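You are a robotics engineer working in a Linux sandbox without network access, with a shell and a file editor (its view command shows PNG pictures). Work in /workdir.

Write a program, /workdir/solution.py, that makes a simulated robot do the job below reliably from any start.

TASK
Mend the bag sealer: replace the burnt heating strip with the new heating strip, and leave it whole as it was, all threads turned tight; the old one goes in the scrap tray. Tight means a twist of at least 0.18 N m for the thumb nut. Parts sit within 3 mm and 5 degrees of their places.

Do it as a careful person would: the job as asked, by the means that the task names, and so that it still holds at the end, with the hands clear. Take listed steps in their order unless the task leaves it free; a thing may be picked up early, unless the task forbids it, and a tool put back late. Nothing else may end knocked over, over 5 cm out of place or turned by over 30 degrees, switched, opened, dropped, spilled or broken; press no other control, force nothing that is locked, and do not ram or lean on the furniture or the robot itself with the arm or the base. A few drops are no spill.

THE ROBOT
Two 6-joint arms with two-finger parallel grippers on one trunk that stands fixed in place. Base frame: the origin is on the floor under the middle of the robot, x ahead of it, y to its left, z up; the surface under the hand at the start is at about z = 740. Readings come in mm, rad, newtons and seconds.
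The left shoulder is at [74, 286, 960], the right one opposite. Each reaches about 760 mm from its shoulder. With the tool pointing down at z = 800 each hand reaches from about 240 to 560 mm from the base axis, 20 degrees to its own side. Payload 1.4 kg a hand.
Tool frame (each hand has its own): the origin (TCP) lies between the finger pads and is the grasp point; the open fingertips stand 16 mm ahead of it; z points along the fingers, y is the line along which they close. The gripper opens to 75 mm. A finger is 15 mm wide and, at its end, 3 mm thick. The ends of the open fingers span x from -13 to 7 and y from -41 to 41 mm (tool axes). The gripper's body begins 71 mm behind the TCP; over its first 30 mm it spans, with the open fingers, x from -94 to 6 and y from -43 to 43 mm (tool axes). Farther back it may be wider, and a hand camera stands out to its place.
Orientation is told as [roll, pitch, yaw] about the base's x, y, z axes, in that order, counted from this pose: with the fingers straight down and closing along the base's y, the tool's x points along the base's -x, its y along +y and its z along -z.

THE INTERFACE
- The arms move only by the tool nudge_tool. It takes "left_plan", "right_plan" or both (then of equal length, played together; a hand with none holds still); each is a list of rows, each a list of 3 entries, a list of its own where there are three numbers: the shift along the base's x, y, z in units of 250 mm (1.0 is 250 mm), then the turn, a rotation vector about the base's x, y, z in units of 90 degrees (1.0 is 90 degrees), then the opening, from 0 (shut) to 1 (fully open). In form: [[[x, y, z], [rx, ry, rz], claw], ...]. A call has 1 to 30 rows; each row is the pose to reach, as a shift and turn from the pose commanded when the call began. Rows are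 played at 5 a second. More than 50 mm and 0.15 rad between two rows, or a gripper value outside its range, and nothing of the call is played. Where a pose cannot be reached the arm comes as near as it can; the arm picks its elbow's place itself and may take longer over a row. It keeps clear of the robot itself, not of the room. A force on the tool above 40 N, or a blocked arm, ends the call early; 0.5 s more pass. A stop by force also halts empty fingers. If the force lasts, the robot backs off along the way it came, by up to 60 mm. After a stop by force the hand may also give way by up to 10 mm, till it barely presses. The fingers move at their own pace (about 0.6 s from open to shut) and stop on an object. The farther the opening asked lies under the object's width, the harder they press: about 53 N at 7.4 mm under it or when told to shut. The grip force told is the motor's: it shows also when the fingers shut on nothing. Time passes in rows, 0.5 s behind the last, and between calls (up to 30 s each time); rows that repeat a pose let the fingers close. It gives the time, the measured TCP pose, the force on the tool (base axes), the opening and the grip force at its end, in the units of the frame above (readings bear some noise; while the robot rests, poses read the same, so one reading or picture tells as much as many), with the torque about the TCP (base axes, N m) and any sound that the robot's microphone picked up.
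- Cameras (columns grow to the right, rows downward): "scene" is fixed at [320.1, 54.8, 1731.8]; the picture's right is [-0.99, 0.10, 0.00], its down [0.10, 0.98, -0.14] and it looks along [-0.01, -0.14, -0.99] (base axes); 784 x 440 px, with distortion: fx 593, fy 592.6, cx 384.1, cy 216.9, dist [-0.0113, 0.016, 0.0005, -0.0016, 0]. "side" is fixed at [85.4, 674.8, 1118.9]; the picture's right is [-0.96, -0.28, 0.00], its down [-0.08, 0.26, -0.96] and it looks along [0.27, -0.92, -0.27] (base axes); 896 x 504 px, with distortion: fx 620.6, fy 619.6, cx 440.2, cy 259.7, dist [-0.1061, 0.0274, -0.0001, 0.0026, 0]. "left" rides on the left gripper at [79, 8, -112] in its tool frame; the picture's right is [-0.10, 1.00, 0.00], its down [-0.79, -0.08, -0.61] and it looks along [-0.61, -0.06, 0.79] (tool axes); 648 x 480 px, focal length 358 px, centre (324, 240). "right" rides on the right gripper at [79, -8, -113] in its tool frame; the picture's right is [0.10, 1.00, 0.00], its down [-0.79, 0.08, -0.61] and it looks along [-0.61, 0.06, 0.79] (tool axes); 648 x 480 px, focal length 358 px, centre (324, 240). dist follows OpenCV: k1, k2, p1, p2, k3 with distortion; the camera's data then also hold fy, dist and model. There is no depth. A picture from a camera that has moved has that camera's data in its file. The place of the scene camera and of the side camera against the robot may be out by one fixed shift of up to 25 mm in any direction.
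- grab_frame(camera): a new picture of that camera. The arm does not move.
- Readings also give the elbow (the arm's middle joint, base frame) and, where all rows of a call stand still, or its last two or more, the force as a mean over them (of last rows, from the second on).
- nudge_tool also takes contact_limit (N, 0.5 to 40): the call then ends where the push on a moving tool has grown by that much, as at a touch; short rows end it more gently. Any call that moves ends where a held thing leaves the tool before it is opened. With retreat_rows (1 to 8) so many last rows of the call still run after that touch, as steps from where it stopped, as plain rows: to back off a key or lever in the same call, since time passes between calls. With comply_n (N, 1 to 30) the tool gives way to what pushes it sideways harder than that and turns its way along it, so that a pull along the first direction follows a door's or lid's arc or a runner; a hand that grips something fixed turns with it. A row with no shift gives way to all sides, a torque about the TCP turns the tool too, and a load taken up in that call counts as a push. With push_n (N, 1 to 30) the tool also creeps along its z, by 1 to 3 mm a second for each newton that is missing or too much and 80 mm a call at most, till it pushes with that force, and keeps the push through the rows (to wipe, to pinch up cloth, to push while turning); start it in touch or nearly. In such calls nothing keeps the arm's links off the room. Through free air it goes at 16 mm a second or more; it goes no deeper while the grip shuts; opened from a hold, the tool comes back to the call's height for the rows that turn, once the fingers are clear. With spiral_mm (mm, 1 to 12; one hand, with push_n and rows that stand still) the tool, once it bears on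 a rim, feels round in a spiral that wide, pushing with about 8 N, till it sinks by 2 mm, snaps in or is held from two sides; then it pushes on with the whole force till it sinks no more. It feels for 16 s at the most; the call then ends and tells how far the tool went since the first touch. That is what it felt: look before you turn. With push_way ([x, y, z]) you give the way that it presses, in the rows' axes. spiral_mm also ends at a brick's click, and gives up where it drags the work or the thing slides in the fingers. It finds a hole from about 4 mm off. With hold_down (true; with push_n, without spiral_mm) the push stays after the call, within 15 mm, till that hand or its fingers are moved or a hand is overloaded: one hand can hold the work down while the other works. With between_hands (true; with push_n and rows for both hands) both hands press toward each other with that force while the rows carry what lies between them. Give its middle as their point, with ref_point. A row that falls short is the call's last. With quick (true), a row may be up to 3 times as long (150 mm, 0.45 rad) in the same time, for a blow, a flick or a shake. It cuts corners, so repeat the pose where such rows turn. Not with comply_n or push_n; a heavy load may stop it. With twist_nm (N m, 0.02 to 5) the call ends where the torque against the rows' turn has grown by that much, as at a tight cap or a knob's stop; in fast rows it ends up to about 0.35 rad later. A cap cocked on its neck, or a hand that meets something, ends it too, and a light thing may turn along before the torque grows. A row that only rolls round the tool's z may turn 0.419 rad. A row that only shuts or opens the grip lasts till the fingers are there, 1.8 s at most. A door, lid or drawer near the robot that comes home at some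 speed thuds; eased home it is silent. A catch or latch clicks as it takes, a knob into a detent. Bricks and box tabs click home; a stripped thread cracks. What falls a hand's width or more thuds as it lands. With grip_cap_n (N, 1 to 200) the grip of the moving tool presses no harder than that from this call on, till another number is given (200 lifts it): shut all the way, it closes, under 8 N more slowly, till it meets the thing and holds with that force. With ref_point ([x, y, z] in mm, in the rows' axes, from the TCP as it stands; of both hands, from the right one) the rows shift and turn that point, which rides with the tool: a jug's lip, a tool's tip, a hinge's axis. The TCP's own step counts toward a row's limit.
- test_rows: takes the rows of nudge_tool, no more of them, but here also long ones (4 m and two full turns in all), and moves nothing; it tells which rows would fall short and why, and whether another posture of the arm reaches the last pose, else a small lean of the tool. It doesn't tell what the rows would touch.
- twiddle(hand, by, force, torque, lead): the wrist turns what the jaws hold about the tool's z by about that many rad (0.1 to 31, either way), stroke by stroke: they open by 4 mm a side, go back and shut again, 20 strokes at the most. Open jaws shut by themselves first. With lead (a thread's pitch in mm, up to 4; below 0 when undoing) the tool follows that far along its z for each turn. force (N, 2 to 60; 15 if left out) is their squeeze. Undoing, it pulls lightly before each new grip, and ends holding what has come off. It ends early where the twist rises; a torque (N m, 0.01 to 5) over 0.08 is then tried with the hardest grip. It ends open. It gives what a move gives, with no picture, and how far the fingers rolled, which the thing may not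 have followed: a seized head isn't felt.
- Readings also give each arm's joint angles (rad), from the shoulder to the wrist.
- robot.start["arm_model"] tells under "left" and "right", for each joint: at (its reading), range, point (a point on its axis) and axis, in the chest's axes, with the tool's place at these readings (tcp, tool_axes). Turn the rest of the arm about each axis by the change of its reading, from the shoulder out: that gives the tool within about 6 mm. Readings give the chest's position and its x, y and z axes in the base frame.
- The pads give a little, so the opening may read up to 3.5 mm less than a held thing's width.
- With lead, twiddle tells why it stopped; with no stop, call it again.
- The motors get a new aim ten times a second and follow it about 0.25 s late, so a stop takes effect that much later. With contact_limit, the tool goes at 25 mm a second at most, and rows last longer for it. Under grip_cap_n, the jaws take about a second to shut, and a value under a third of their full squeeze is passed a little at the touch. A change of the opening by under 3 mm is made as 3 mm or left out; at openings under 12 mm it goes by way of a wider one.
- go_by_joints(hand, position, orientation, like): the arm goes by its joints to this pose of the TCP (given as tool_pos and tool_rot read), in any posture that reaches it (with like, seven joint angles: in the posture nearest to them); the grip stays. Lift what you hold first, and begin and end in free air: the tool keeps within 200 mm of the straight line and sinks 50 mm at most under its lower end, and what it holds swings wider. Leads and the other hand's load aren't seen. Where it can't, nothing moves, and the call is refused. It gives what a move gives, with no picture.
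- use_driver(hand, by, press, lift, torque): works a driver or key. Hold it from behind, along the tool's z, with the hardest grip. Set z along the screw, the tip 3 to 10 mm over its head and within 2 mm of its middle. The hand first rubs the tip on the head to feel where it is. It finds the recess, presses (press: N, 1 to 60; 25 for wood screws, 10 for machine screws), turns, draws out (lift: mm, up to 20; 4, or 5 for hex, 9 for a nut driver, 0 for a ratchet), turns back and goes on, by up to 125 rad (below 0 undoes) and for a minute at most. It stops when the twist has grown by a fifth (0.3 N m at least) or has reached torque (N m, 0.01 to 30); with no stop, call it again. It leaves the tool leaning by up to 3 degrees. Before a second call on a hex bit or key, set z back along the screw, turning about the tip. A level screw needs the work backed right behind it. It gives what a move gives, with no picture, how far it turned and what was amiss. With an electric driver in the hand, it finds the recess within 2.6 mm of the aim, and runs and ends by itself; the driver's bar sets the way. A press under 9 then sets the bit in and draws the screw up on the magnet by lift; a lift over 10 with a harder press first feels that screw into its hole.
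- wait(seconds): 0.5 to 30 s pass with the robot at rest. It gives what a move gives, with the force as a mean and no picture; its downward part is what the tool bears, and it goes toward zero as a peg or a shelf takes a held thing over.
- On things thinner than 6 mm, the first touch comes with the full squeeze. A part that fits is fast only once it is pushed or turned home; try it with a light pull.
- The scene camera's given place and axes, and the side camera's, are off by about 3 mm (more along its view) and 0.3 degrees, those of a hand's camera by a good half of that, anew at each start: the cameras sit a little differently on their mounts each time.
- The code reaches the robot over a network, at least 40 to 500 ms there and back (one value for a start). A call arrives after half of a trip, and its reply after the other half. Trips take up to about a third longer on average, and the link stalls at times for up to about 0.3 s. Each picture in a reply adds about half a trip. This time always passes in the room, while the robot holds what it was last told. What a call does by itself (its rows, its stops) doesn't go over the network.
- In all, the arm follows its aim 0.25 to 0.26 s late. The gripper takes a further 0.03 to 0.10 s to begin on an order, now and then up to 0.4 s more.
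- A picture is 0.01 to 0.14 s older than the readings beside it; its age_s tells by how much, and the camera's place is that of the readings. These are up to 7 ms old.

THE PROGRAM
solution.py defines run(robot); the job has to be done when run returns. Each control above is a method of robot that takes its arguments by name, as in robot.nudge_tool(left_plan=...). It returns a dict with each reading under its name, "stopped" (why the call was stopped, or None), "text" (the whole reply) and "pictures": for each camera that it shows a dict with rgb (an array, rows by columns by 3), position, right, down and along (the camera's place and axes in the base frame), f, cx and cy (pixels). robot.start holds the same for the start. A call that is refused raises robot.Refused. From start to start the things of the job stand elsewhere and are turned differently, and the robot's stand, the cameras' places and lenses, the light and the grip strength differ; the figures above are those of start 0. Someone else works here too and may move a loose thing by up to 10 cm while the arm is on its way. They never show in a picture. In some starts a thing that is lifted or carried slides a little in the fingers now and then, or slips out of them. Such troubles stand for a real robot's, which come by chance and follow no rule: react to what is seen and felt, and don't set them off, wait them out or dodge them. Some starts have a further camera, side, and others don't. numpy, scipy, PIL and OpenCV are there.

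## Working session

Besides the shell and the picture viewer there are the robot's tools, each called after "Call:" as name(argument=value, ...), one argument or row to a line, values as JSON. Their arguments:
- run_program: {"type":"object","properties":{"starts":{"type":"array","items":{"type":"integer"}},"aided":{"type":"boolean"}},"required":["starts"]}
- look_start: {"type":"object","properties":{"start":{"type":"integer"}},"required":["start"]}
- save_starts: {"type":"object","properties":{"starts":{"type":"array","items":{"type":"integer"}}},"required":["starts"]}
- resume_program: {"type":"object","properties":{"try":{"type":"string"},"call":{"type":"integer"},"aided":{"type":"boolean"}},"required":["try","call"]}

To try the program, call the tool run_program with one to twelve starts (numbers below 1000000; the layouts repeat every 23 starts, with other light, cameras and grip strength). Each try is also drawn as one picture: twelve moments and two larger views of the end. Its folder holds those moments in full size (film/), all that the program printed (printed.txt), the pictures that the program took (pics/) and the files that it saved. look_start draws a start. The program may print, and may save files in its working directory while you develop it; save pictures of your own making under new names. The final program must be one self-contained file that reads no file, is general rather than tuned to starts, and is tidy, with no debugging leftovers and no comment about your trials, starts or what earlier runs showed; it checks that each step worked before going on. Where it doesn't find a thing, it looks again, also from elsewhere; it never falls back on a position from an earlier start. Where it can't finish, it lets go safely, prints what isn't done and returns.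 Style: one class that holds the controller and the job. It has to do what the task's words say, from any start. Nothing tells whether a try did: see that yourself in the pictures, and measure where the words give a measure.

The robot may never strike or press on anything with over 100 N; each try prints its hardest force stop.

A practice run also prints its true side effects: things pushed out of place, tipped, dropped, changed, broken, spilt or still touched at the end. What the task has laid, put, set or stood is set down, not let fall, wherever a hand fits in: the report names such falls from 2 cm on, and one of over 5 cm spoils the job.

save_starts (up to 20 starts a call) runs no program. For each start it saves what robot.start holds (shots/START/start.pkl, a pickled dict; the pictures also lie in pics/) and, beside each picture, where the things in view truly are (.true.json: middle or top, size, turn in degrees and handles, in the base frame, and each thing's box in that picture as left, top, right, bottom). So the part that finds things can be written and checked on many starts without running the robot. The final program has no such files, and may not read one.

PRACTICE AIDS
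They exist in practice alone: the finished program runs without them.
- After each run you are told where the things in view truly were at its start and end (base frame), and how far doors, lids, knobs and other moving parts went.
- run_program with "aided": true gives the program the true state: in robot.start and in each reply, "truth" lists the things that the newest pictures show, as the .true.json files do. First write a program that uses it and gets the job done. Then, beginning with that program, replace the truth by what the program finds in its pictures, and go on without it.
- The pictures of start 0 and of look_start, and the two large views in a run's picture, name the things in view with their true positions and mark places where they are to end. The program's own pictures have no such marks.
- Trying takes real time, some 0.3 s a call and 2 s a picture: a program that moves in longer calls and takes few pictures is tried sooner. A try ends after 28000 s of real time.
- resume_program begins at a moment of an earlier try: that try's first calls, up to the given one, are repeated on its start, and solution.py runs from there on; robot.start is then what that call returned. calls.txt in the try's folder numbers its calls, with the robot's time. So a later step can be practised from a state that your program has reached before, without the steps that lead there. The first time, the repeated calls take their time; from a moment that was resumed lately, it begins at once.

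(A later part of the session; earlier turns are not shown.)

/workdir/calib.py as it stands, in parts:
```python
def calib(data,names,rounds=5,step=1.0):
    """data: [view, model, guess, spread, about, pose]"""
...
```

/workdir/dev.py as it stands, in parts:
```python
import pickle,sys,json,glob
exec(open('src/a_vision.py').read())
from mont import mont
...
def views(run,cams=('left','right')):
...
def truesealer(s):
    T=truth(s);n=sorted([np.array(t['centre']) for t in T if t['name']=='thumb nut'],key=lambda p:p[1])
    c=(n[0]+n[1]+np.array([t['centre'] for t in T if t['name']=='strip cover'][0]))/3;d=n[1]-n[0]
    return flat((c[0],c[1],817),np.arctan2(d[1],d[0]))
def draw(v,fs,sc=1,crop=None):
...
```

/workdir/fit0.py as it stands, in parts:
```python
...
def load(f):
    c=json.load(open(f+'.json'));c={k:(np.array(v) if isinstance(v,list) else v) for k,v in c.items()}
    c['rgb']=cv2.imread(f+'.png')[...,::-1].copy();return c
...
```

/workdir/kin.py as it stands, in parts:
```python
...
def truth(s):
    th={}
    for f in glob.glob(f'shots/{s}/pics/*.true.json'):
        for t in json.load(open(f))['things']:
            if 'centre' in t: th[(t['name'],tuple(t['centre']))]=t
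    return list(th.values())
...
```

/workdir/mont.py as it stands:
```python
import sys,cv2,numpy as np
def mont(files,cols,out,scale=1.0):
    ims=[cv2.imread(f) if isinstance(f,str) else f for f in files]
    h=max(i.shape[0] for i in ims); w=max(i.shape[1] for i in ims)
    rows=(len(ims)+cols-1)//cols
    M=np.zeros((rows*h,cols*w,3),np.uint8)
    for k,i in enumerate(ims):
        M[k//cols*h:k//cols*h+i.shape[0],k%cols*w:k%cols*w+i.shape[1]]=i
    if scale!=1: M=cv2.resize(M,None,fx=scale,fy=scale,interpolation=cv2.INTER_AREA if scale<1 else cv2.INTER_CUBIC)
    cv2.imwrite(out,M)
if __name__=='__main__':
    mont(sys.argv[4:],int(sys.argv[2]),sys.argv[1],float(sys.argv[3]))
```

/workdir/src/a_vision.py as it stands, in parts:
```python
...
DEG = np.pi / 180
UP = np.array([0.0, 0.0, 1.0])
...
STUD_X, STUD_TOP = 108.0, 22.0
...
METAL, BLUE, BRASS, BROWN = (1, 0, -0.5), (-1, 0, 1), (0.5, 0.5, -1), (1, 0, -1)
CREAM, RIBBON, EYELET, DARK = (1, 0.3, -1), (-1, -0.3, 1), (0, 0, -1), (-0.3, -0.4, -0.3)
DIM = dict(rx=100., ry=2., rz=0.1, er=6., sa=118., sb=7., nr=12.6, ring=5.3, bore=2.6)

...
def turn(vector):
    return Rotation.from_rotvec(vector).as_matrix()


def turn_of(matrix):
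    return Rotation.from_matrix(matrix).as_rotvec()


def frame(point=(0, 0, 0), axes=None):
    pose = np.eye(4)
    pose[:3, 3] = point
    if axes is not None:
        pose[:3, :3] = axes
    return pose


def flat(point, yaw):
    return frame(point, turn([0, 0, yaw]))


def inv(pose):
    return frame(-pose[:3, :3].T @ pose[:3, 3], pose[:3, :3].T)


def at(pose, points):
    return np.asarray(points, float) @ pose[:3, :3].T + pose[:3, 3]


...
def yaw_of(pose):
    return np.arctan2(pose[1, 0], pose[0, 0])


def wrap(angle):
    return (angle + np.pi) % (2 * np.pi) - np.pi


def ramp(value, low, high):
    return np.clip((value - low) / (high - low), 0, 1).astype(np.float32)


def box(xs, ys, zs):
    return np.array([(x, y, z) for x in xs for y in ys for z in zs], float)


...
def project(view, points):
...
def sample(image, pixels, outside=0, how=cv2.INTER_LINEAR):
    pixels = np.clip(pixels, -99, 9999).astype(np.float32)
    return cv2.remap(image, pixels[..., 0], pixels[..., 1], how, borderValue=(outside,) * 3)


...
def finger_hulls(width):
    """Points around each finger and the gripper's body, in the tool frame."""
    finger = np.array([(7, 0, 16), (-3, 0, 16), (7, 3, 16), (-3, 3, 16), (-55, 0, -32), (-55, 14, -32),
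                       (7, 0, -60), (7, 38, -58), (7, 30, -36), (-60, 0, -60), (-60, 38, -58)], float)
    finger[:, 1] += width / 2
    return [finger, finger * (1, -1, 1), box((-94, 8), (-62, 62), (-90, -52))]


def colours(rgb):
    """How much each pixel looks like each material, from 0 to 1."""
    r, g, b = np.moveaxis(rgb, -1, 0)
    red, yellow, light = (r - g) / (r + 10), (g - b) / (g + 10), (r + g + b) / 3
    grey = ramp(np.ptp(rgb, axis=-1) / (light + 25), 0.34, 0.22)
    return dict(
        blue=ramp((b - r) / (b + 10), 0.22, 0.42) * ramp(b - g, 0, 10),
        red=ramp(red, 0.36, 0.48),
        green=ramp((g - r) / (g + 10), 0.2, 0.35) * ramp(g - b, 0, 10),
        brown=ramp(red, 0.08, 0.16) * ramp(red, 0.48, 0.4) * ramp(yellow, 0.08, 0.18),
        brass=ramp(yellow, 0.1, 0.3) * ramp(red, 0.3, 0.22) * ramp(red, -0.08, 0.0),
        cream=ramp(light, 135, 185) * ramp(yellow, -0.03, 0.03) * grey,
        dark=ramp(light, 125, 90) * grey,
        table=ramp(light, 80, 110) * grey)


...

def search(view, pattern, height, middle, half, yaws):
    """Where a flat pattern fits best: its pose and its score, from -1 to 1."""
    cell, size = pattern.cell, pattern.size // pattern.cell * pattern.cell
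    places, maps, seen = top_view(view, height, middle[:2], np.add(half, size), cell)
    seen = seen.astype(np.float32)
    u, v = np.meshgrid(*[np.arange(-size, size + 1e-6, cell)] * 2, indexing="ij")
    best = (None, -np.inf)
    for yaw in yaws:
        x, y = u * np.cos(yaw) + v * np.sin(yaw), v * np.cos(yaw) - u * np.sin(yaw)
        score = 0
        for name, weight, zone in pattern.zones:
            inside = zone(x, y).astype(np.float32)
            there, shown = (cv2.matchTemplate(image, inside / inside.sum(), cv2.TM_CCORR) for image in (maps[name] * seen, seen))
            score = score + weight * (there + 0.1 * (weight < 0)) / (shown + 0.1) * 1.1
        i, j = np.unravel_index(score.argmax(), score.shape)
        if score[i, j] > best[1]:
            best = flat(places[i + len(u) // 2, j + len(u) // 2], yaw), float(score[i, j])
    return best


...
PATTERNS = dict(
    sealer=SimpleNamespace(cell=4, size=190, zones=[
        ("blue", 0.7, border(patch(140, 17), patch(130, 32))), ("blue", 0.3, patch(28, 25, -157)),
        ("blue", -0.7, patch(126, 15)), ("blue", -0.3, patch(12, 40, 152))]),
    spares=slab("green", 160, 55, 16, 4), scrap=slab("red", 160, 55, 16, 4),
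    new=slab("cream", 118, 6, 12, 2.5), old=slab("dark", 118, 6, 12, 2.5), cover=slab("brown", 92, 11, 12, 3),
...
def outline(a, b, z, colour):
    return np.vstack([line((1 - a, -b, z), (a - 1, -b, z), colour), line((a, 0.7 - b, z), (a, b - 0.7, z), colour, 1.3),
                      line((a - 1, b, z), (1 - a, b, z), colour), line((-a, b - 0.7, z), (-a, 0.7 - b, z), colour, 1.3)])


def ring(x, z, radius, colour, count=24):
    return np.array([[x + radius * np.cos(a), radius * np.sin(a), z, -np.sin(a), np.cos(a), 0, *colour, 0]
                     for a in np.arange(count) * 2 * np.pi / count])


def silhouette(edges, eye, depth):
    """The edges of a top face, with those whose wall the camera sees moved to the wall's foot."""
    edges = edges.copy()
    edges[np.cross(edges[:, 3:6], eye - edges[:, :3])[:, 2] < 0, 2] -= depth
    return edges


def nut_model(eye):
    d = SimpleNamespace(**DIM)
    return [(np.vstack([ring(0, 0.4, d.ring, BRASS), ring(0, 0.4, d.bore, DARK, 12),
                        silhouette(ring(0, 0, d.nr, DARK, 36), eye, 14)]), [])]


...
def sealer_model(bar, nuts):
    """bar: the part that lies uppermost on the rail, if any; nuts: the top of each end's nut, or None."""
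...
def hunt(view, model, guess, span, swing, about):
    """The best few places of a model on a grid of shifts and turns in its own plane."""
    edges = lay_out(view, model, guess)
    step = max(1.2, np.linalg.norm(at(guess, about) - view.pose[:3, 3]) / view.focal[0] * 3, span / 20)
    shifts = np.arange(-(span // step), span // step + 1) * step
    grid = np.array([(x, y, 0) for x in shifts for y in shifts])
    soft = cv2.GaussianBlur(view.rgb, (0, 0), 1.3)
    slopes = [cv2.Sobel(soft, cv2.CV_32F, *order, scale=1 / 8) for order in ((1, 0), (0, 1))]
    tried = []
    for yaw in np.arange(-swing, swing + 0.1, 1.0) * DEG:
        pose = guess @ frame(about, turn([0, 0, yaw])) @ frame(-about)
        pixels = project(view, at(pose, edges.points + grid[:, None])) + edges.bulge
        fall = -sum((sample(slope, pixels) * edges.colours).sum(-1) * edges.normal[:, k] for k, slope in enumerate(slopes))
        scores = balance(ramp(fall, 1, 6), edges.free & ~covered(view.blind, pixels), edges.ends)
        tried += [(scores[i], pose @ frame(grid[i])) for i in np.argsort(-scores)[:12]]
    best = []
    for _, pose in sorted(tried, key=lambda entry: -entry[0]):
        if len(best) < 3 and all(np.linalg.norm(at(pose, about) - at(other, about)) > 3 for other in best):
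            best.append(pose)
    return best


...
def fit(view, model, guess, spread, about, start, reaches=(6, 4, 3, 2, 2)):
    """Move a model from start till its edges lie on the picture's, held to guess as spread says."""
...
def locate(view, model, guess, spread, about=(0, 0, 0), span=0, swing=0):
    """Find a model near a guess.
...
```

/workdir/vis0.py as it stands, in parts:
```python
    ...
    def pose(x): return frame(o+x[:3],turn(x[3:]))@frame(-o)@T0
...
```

```bash
cd /workdir
cat > t7.py <<'EOF'
exec(open('dev.py').read())
import time
for s in range(12):
    v=next(views(f'009_start{s}',('scene',)));T={t['name']:t for t in truth(s)}
    S=truesealer(s);t=time.time()
    G,sc=search(v,PATTERNS['sealer'],817,(450,-100),(200,280),np.arange(0,360,4)*DEG)
    f=locate(v,sealer_model('cover',{1:26,-1:26}),G,(10,10,15,.3,.3,3),(0,0,0),10,3)
    sh=S[:3,3]-f.pose[:3,3];v.pose[:3,3]+=sh
    o='%2d S %.2f %.2f %s %.1f |'%(s,sc,f.share,sh.round(),wrap(yaw_of(f.pose)-yaw_of(S))/DEG)
    for n,tn,z in(('spares','spares tray',752),('scrap','scrap tray',752),('new','new heating strip',752)):
        G,sc=search(v,PATTERNS[n],z,(350,0),(230,400),np.arange(0,180,2)*DEG)
        o+=' %s %.2f %s %.0f'%(n,sc,(G[:2,3]-T[tn]['centre'][:2]).round(),wrap(2*(yaw_of(G)-T[tn]['yaw']*DEG))/2/DEG)
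    f=locate(v,new_strip_model,G,(5,5,2,.3,.3,3),(0,0,0),6,2)
    print(o,'%.2f %.1fs'%(f.share,time.time()-t))
    P=flat(T[tn]['centre']+np.array([0,0,4.5]),T[tn]['yaw']*DEG)
    g=lambda y:sample(v.rgb,project(v,at(P,[[(x,y,0) for x in range(-90,90,5)]])))[0].mean(0).round()
    if s in(0,1,5,9): print('   ',[g(y).tolist() for y in(-16,-9,-4.5,0,4.5,9,16)])
EOF
python t7.py
```

```text
 0 S 0.85 0.94 [-5.  7. -2.] 0.1 | spares 0.72 [ 0. -3.] -1 scrap 0.85 [-2. -2.] 0 new 0.55 [ 0. -0.] 1 0.75 3.2s
    [[54.0, 102.0, 74.0], [72.0, 101.0, 77.0], [195.0, 197.0, 183.0], [152.0, 153.0, 150.0], [194.0, 195.0, 182.0], [69.0, 95.0, 73.0], [54.0, 97.0, 71.0]]
 1 S 0.85 0.93 [ 6. 13. 13.] 0.1 | spares 0.72 [ 1. -2.] 0 scrap 0.85 [ 1. -2.] 0 new 0.52 [-0.  0.] -1 0.77 3.1s
    [[49.0, 107.0, 75.0], [118.0, 136.0, 115.0], [215.0, 218.0, 211.0], [180.0, 184.0, 184.0], [205.0, 214.0, 208.0], [92.0, 125.0, 99.0], [53.0, 113.0, 80.0]]
 2 S 0.86 0.93 [ -7. -15.  -0.] -0.1 | spares 0.71 [4. 3.] 0 scrap 0.83 [2. 0.] 1 new 0.46 [3. 5.] 0 0.65 3.2s
 3 S 0.81 0.95 [ 7. -2. 10.] -0.3 | spares 0.72 [-2.  2.] 0 scrap 0.86 [-1.  2.] 0 new 0.48 [ 0. -2.] 0 0.80 3.4s
 4 S 0.84 0.92 [13. -1.  6.] -0.3 | spares 0.72 [0. 1.] 0 scrap 0.85 [0. 0.] 0 new 0.17 [-0.  0.] 0 0.76 3.4s
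 5 S 0.84 0.92 [-24.  -3.  12.] 0.0 | spares 0.71 [3. 1.] 1 scrap 0.84 [ 1. -1.] 1 new 0.24 [2. 4.] 1 0.65 2.9s
    [[49.0, 91.0, 68.0], [120.0, 135.0, 120.0], [159.0, 162.0, 158.0], [152.0, 155.0, 152.0], [132.0, 142.0, 131.0], [65.0, 88.0, 73.0], [56.0, 90.0, 71.0]]
 6 S 0.86 0.88 [ 1.  8. 10.] -0.7 | spares 0.74 [-1.  2.] 0 scrap 0.86 [2. 1.] 0 new 0.46 [-2.  5.] -1 0.74 3.1s
 7 S 0.85 0.93 [ 6. 12.  5.] 0.1 | spares 0.72 [-1.  0.] 1 scrap 0.85 [0. 0.] -1 new 0.54 [-1.  0.] 1 0.78 3.0s
 8 S 0.85 0.74 [-12.  -1.  12.] -0.4 | spares 0.70 [ 0. -1.] -1 scrap 0.84 [1. 0.] 0 new 0.77 [-0. -0.] 0 0.67 3.4s
 9 S 0.86 0.93 [ 7. -4. 14.] 0.2 | spares 0.85 [1. 1.] 0 scrap 0.84 [-2.  0.] 0 new 0.26 [-0.  0.] -0 0.94 3.2s
    [[138.0, 139.0, 138.0], [126.0, 126.0, 121.0], [188.0, 186.0, 181.0], [152.0, 156.0, 159.0], [187.0, 187.0, 187.0], [122.0, 122.0, 117.0], [121.0, 121.0, 121.0]]
10 S 0.85 0.92 [-2. -9.  7.] -0.1 | spares 0.73 [1. 1.] -1 scrap 0.76 [-3.  2.] -1 new 0.44 [-2.  3.] -1 0.92 3.7s
11 S 0.85 0.90 [ -5. -10.   6.] 0.6 | spares 0.71 [ 2. -2.] 0 scrap 0.85 [-1. -1.] 2 new 0.37 [ 2. -4.] 0 0.63 3.2s
```

```bash
cd /workdir && python - <<'EOF'
s=open('src/a_vision.py').read()
s=s.replace("    return Rotation.from_rotvec(vector).as_matrix()","    return cv2.Rodrigues(np.array(vector, float))[0]")
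s=s.replace("cream=ramp(light, 135, 185) * ramp(yellow, -0.03, 0.03) * grey,","cream=ramp(light / (cv2.blur(light, (11, 11)) + 1), 1.0, 1.2) * ramp(light, 100, 130) * grey,")
open('src/a_vision.py','w').write(s)
EOF
python t7.py | grep -v '^  ' | cut -c75-; cat > t8.py <<'EOF'
exec(open('dev.py').read());exec(open('calib.py').read())
data=[]
for s in range(12):
    T={t['name']:t for t in truth(s)}['new heating strip']
    for v in views(f'009_start{s}',('right',)):
        y=T['yaw']*DEG; y+=np.pi*(np.sin(y)<0)
        G=flat(T['centre']+np.array([0,0,4.5]),y);sp=(10,10,6,3,3,4);ab=(-90,0,0)
        f=locate(v,new_strip_model,G,sp,ab,15,6);data.append([v,new_strip_model,G,sp,ab,f.pose])
DIM['er']=6;ch,sh=calib(data,['rx','ry','er','sa','sb']);print(np.round(sh,2));print(ch[:,2].round(1))
ims=[]
for d in data[1:12:2]:
    f=fit(*d[:4],np.array(d[4],float),d[5]);ims+=[draw(d[0],[f],1.5,(230,20,200,360))]
mont(ims,6,'v/a.png',1)
EOF
python t8.py
```

```text
. -2.] 0 new 0.77 [ 0. -0.] 1 0.75 3.8s
 -2.] 0 new 0.77 [-0.  0.] -1 0.77 3.5s
. 0.] 1 new 0.80 [3. 2.] 0 0.66 3.2s
.  2.] 0 new 0.77 [ 0. -2.] 0 0.80 3.6s
.] 0 new 0.81 [-0.  2.] 0 0.76 3.5s
. -1.] 1 new 0.74 [2. 4.] 1 0.65 3.1s
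 1.] 0 new 0.76 [-2.  2.] -1 0.74 3.3s
0.] -1 new 0.79 [-1. -2.] 1 0.78 3.3s
 [1. 0.] 0 new 0.80 [-0. -0.] 0 0.67 3.3s
0.] 0 new 0.55 [-23. 440.] 0 0.19 3.3s
  2.] -1 new 0.74 [-2.  3.] -1 0.92 3.3s
-1. -1.] 2 new 0.78 [ 2. -4.] 0 0.63 3.3s
24 0.93 0.84 {'rx': 99.936, 'ry': 1.866, 'er': 6.079, 'sa': 117.981, 'sb': 7.044}
24 0.93 0.86 {'rx': 99.927, 'ry': 1.846, 'er': 6.085, 'sa': 117.966, 'sb': 7.045}
24 0.93 0.89 {'rx': 99.925, 'ry': 1.844, 'er': 6.09, 'sa': 117.963, 'sb': 7.046}
24 0.93 0.91 {'rx': 99.925, 'ry': 1.844, 'er': 6.091, 'sa': 117.965, 'sb': 7.045}
24 0.93 0.9 {'rx': 99.923, 'ry': 1.844, 'er': 6.091, 'sa': 117.963, 'sb': 7.045}
sd [0.07 0.02 0.04 0.07 0.05] change [ 4.74  0.95  0.63 -0.84 -1.21 -0.1 ] [4.1  5.12 1.31 0.68 1.16 2.82]
[0.95 0.92 0.92 0.91 0.93 0.93 0.92 0.93 0.94 0.91 0.93 0.92 0.93 0.9
 0.93 0.93 0.9  0.9  0.94 0.92 0.9  0.91 0.93 0.94]
[ 0.4  0.9  1.2  1.4 -0.2  0.7  0.  -0.1 -0.6 -0.8 -0.9 -0.8  2.3  2.4
  3.   2.9  2.   1.3 -1.1 -0.9 -0.9 -0.6  2.1  1.6]
```

View /workdir/v/a.png

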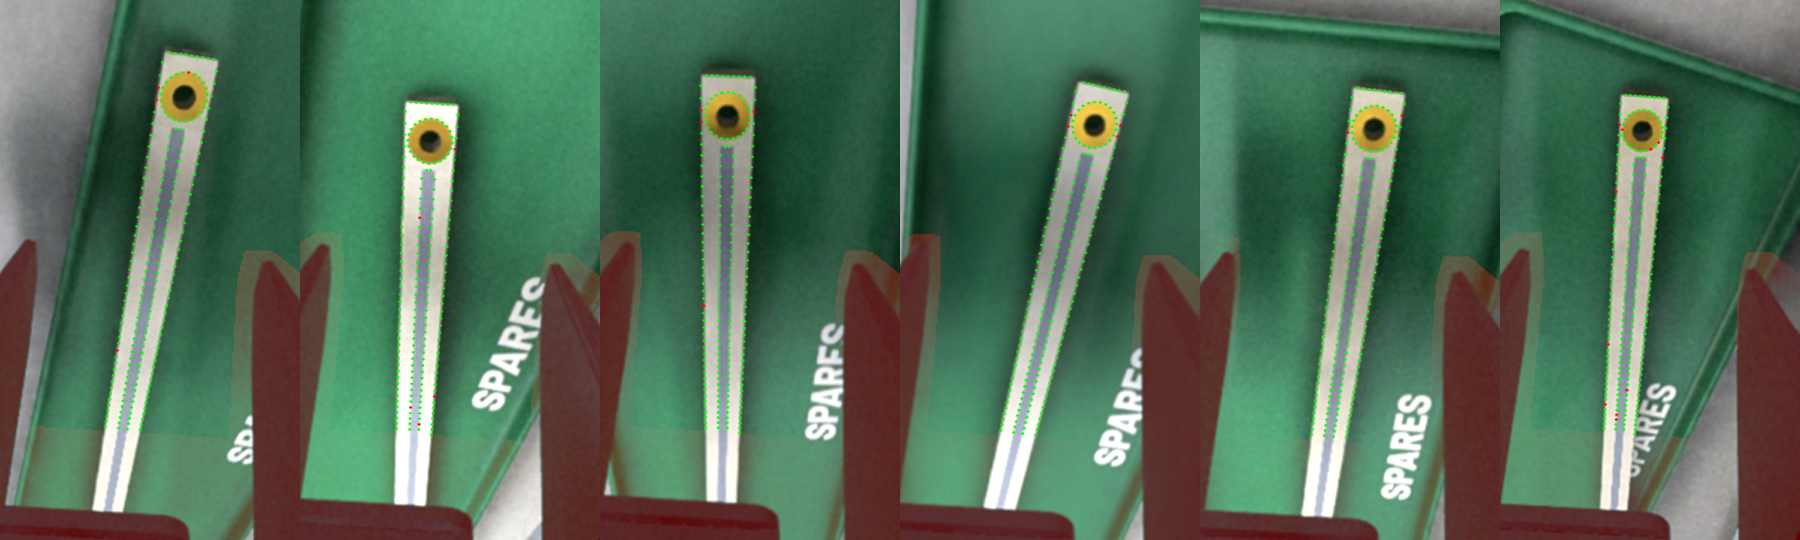

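```bash
cd /workdir && python - <<'EOF'
s=open('src/a_vision.py').read()
a=s.index('DIM = dict');s=s[:a]+s[s.index('\n',a)+1:]
s=s.replace('''    d = SimpleNamespace(**DIM)
    return [(np.vstack([ring(0, 0.4, d.ring, BRASS), ring(0, 0.4, d.bore, DARK, 12),
                        silhouette(ring(0, 0, d.nr, DARK, 36), eye, 14)]), [])]''','''    return [(np.vstack([ring(0, 0.4, 5.3, BRASS), ring(0, 0.4, 2.6, DARK, 12),
                        silhouette(ring(0, 0, 12.7, DARK, 36), eye, 14)]), [])]''')
s=s.replace('''    d = SimpleNamespace(**DIM)
    return [(np.vstack([outline(d.sa, d.sb, 0, CREAM), outline(d.rx, d.ry, d.rz, RIBBON),
                        *[ring(x, 0.1, d.er, EYELET) for x in (-STUD_X, STUD_X)]]), [])]''','''    return [(np.vstack([outline(118, 7.04, 0, CREAM), outline(100, 1.85, 0.1, RIBBON),
                        *[ring(x, 0.1, 6.1, EYELET) for x in (-STUD_X, STUD_X)]]), [])]''')
s=s.replace("box((-94, 8), (-62, 62), (-90, -52))]","box((-94, 8), (-62, 62), (-90, -60))]")
s=s.replace('''    """Where a flat pattern fits best: its pose and its score, from -1 to 1."""''','''    """The few places where a flat pattern fits well, the best one first."""''')
s=s.replace('''    best = (None, -np.inf)
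    for yaw in yaws:''','''    tried = []
    for yaw in yaws:''')
s=s.replace('''        if score[i, j] > best[1]:
            best = flat(places[i + len(u) // 2, j + len(u) // 2], yaw), float(score[i, j])
    return best
''','''        tried.append((score[i, j], flat(places[i + len(u) // 2, j + len(u) // 2], yaw)))
    return distinct([entry for entry in tried if entry[0] > 0.3], (0, 0, 0), 20)
''').replace('''        i, j = np.unravel_index(score.argmax(), score.shape)
        tried.append((score[i, j], flat(places[i + len(u) // 2, j + len(u) // 2], yaw)))
''','''        for _ in range(3):
            i, j = np.unravel_index(score.argmax(), score.shape)
            tried.append((score[i, j], flat(places[i + len(u) // 2, j + len(u) // 2], yaw)))
            score[max(i - 15, 0):i + 15, max(j - 15, 0):j + 15] = -1
''')
s=s.replace('''    best = []
    for _, pose in sorted(tried, key=lambda entry: -entry[0]):
        if len(best) < 3 and all(np.linalg.norm(at(pose, about) - at(other, about)) > 3 for other in best):
            best.append(pose)
    return best
''','''    return distinct(tried, about, 3)
''')
s=s.replace('''def search(view''','''def distinct(tried, about, apart):
    """Of many (score, pose), the best three poses that don't lie together."""
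    best = []
    for _, pose in sorted(tried, key=lambda entry: -entry[0]):
        if len(best) < 3 and all(np.linalg.norm(at(pose, about) - at(other, about)) > apart for other in best):
            best.append(pose)
    return best


def search(view''')
open('src/a_vision.py','w').write(s)
EOF
cat > src/b_arm.py <<'EOF'


# ---------------------------------------------------------------- the arms

SIDE = {"left": 1, "right": -1}
TIP = np.array([2.0, 0.0, 16.0])          # the middle between the fingertips, in the tool frame
DOWN = np.diag([-1.0, 1.0, -1.0])
SAG = np.array([0, 2, 2, 6, 0, 0]) * 1e-5  # how far each joint gives, unseen, per mm of the hand's lever
BODY = [(np.eye(4), (-200, -600, 600), (160, 600, 839))] + [
    (frame((60, 300 * side, 0)), (-50, -55, 0), (62, 55, 1020)) for side in (1, -1)]


def hand_pose(tip, yaw, lean=0.0, tilt=0.0):
    """The tool with its fingertips at a point; they lean away from the camera and tilt sideways (degrees)."""
    axes = turn([0, 0, yaw]) @ turn([tilt * DEG, 0, 0]) @ turn([0, -lean * DEG, 0]) @ DOWN
    return frame(tip, axes) @ frame(-TIP)


def raised(pose, height):
    return frame(height * UP) @ pose


def between(start, goal, step=35.0, swing=0.13):
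    """Poses on the straight way from one pose to another."""
    shift, spin = goal[:3, 3] - start[:3, 3], turn_of(goal[:3, :3] @ start[:3, :3].T)
    count = max(1, int(np.ceil(max(np.linalg.norm(shift) / step, np.linalg.norm(spin) / swing))))
    return [frame(start[:3, 3] + shift * i / count, turn(spin * i / count) @ start[:3, :3])
            for i in range(1, count + 1)]


def linkage(hand, pose):
    """The arm at a tool pose: a point on each joint's axis, the axes, and whether it keeps off its limits."""
    x, z = pose[:3, 0], pose[:3, 2]
    base, wrist = np.array([60.0, 300 * SIDE[hand], 960]), at(pose, (-43.8, 0, -166.4))
    out, across, _ = turn([0, 0, np.arctan2(*(wrist - base)[1::-1])]).T
    pitch = np.arctan2(z @ out, z[2]) % (2 * np.pi)
    shoulder, crook = base + 20 * out, wrist - 74 * (np.sin(pitch) * out + np.cos(pitch) * UP)
    stretch = np.linalg.norm(crook - shoulder)
    knee = np.arccos(np.clip((stretch ** 2 - 264 ** 2 - 252.2 ** 2) / (2 * 264 * 252.2), -1, 1))
    upper = (np.arctan2((crook - shoulder) @ out, crook[2] - 960)
             - np.arctan2(252.2 * np.sin(knee), 264 + 252.2 * np.cos(knee)))
    elbow = shoulder + 264 * (np.sin(upper) * out + np.cos(upper) * UP)
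    sway = np.cos(pitch) * out - np.sin(pitch) * UP
    roll = np.arctan2(-sway @ pose[:3, 1], sway @ x)
    easy = stretch < 503 and knee < 2.7 and abs(pitch - upper - knee - 0.24) < 1.46 and abs(roll) < 1.97
    return np.array([base, shoulder, elbow, crook, wrist, wrist]), np.array([UP, across, across, across, sway, z]), easy


def bend(hand, pose, offsets):
    """What takes a pose as the motors read it to the true one, when the joints are off by these angles."""
    points, axes, _ = linkage(hand, pose)
    levers = np.cross(at(pose, (-40, 0, -110)) - points, -UP)
    whole = np.eye(4)
    for point, axis, angle in zip(points, axes, offsets + SAG * (levers * axes).sum(1)):
        swing = turn(axis * angle)
        whole = whole @ frame(point - swing @ point, swing)
    return whole


def arm_balls(hand, pose, opening):
    """Balls (x, y, z, radius) that fill the hand and the arm."""
    finger = np.array([(2, -2, 10, 5), (0, 4, -12, 9), (-25, 2, -14, 7), (0, 12, -32, 11), (-48, 5, -32, 9),
                       (0, 21, -52, 13), (-45, 14, -55, 13), (-84, 6, -55, 12)], float) + (0, opening / 2, 0, 0)
    half = np.vstack([finger, (0, 31, -80, 18), (-84, 31, -80, 18)])
    balls = np.vstack([half, half * (1, -1, 1, 1), (79, 0, -112, 34), (35, 0, -112, 15), (-44, 0, -110, 40)])
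    balls[:, :3] = at(pose, balls[:, :3])
    (_, _, elbow, crook, wrist, _), axes, _ = linkage(hand, pose)
    links = [wrist, wrist + 60 * axes[4]] + [crook + (elbow - crook) * k for k in (0, 0.25, 0.5, 0.75)]
    return np.vstack([balls, np.column_stack([links, np.full(len(links), 42.0)])])


def gap(balls, blocks):
    """The least distance between balls and blocks (pose, low corner, high corner); one for each set of balls."""
    least = np.inf
    for pose, low, high in blocks:
        local = at(inv(pose), balls[..., :3])
        out = np.maximum(low - local, local - high)
        apart = np.linalg.norm(np.maximum(out, 0), axis=-1) + np.minimum(out.max(-1), 0) - balls[..., 3]
        least = np.minimum(least, apart.min(-1))
    return least
EOF
cat > t3b.py <<'EOF'
exec(open('dev.py').read());exec(open('src/b_arm.py').read())
from scipy.optimize import least_squares
Dt=[d for d in pickle.load(open('t2.pkl','rb')) if d[-1]>.7 and not(d[0]==8 and d[2]=='left')]
print([ (np.round(d[3][6],2), linkage(d[2],d[4])[2]) for d in Dt[:12]])
SS=(4,8,9,13,16,17)
def res(X,raw=False):
    global SAG
    SAG=np.r_[0,X[:3],X[3],0]*1e-5;out=[];pr=[]
    for n,s in enumerate(SS):
        x=X[4+21*n:25+21*n];S0=TS[s];S=flat((*(S0[:2,3]+x[:2]),817),yaw_of(S0)+x[2]*DEG)
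        for _,i,h,q,T,C,F,sh in [d for d in Dt if d[0]==s]:
            k=3+9*(h=='left');Ct=bend(h,T,x[k:k+6]*DEG)@C@frame(x[k+6:k+9]);Tm=S@inv(F)@C;tip=at(inv(C)@T,(0,0,16))
            out.append(np.r_[at(Ct,tip)-at(Tm,tip),turn_of(Ct[:3,:3]@Tm[:3,:3].T)/DEG])
        pr.append(x/np.r_[.4,.4,.2,([3]*6+[1.5]*3)*2])
    if raw: return np.array(out)
    return np.r_[(np.array(out)/[.5,.5,.4,.2,.2,.2]).ravel(),np.concatenate(pr),X[:4]/20]
TS={s:truesealer(s) for s in SS}
f=least_squares(res,np.zeros(4+21*6),max_nfev=5);print(f.x[:4].round(1),res(f.x,1).std(0).round(2));print(f.x[4:].reshape(6,21)[:,3:].reshape(12,9).round(1))
EOF
python t3b.py
```

```text
[(np.float64(0.0), np.True_), (np.float64(0.0), np.True_), (np.float64(-0.78), np.True_), (np.float64(0.78), np.True_), (np.float64(0.0), np.True_), (np.float64(-0.0), np.True_), (np.float64(-0.85), np.True_), (np.float64(-0.85), np.True_), (np.float64(-0.98), np.True_), (np.float64(-0.0), np.True_), (np.float64(0.0), np.True_), (np.float64(-0.0), np.True_)]
[2.  1.2 0.6 0.1] [0.77 0.73 0.77 0.24 0.28 0.17]
[[ 0.8  0.1 -0.9  0.7  2.6 -0.3 -0.2 -0.6 -1.3]
 [-0.8 -0.4 -0.1 -0.2 -2.1 -2.9 -0.5  0.6  0.4]
 [-0.2 -1.7  1.4 -1.4  0.2  4.4  1.5 -1.4 -1.1]
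 [ 0.   0.  -0.  -0.   0.  -0.  -0.   0.  -0. ]
 [ 0.5 -0.8 -0.  -0.3  1.  -0.1  1.1 -0.9 -1.7]
 [-0.7  0.1 -0.6  0.2 -1.6  1.   0.1  0.1 -0.1]
 [-0.1 -0.5 -0.2 -0.   0.1  2.8  0.9  0.1 -0.5]
 [-0.3 -1.2  0.7 -0.6 -0.6 -1.9 -0.  -0.9 -1.2]
 [ 0.5 -2.1  2.  -2.5  0.4  0.5  1.1 -0.6 -0. ]
 [ 1.2  0.4 -0.7  1.2  0.7 -0.9  0.3  1.1  0.8]
 [ 0.4 -1.6  1.5 -2.1  0.6  4.   1.4 -1.3 -1.1]
 [-0.1 -0.4  0.2 -1.  -0.5 -1.9 -1.   0.6  1.1]]
```

```bash
cd /workdir && sed -i 's/,max_nfev=5)/,max_nfev=12,x_scale="jac",loss="soft_l1")/' t3b.py && time python t3b.py | sed -n 2p
```

```text
[ 0.1 -0.2  7.1 10.9] [0.72 0.84 0.83 0.26 0.43 0.17]
real	0m46.050s
user	0m45.880s
sys	0m0.101s
```

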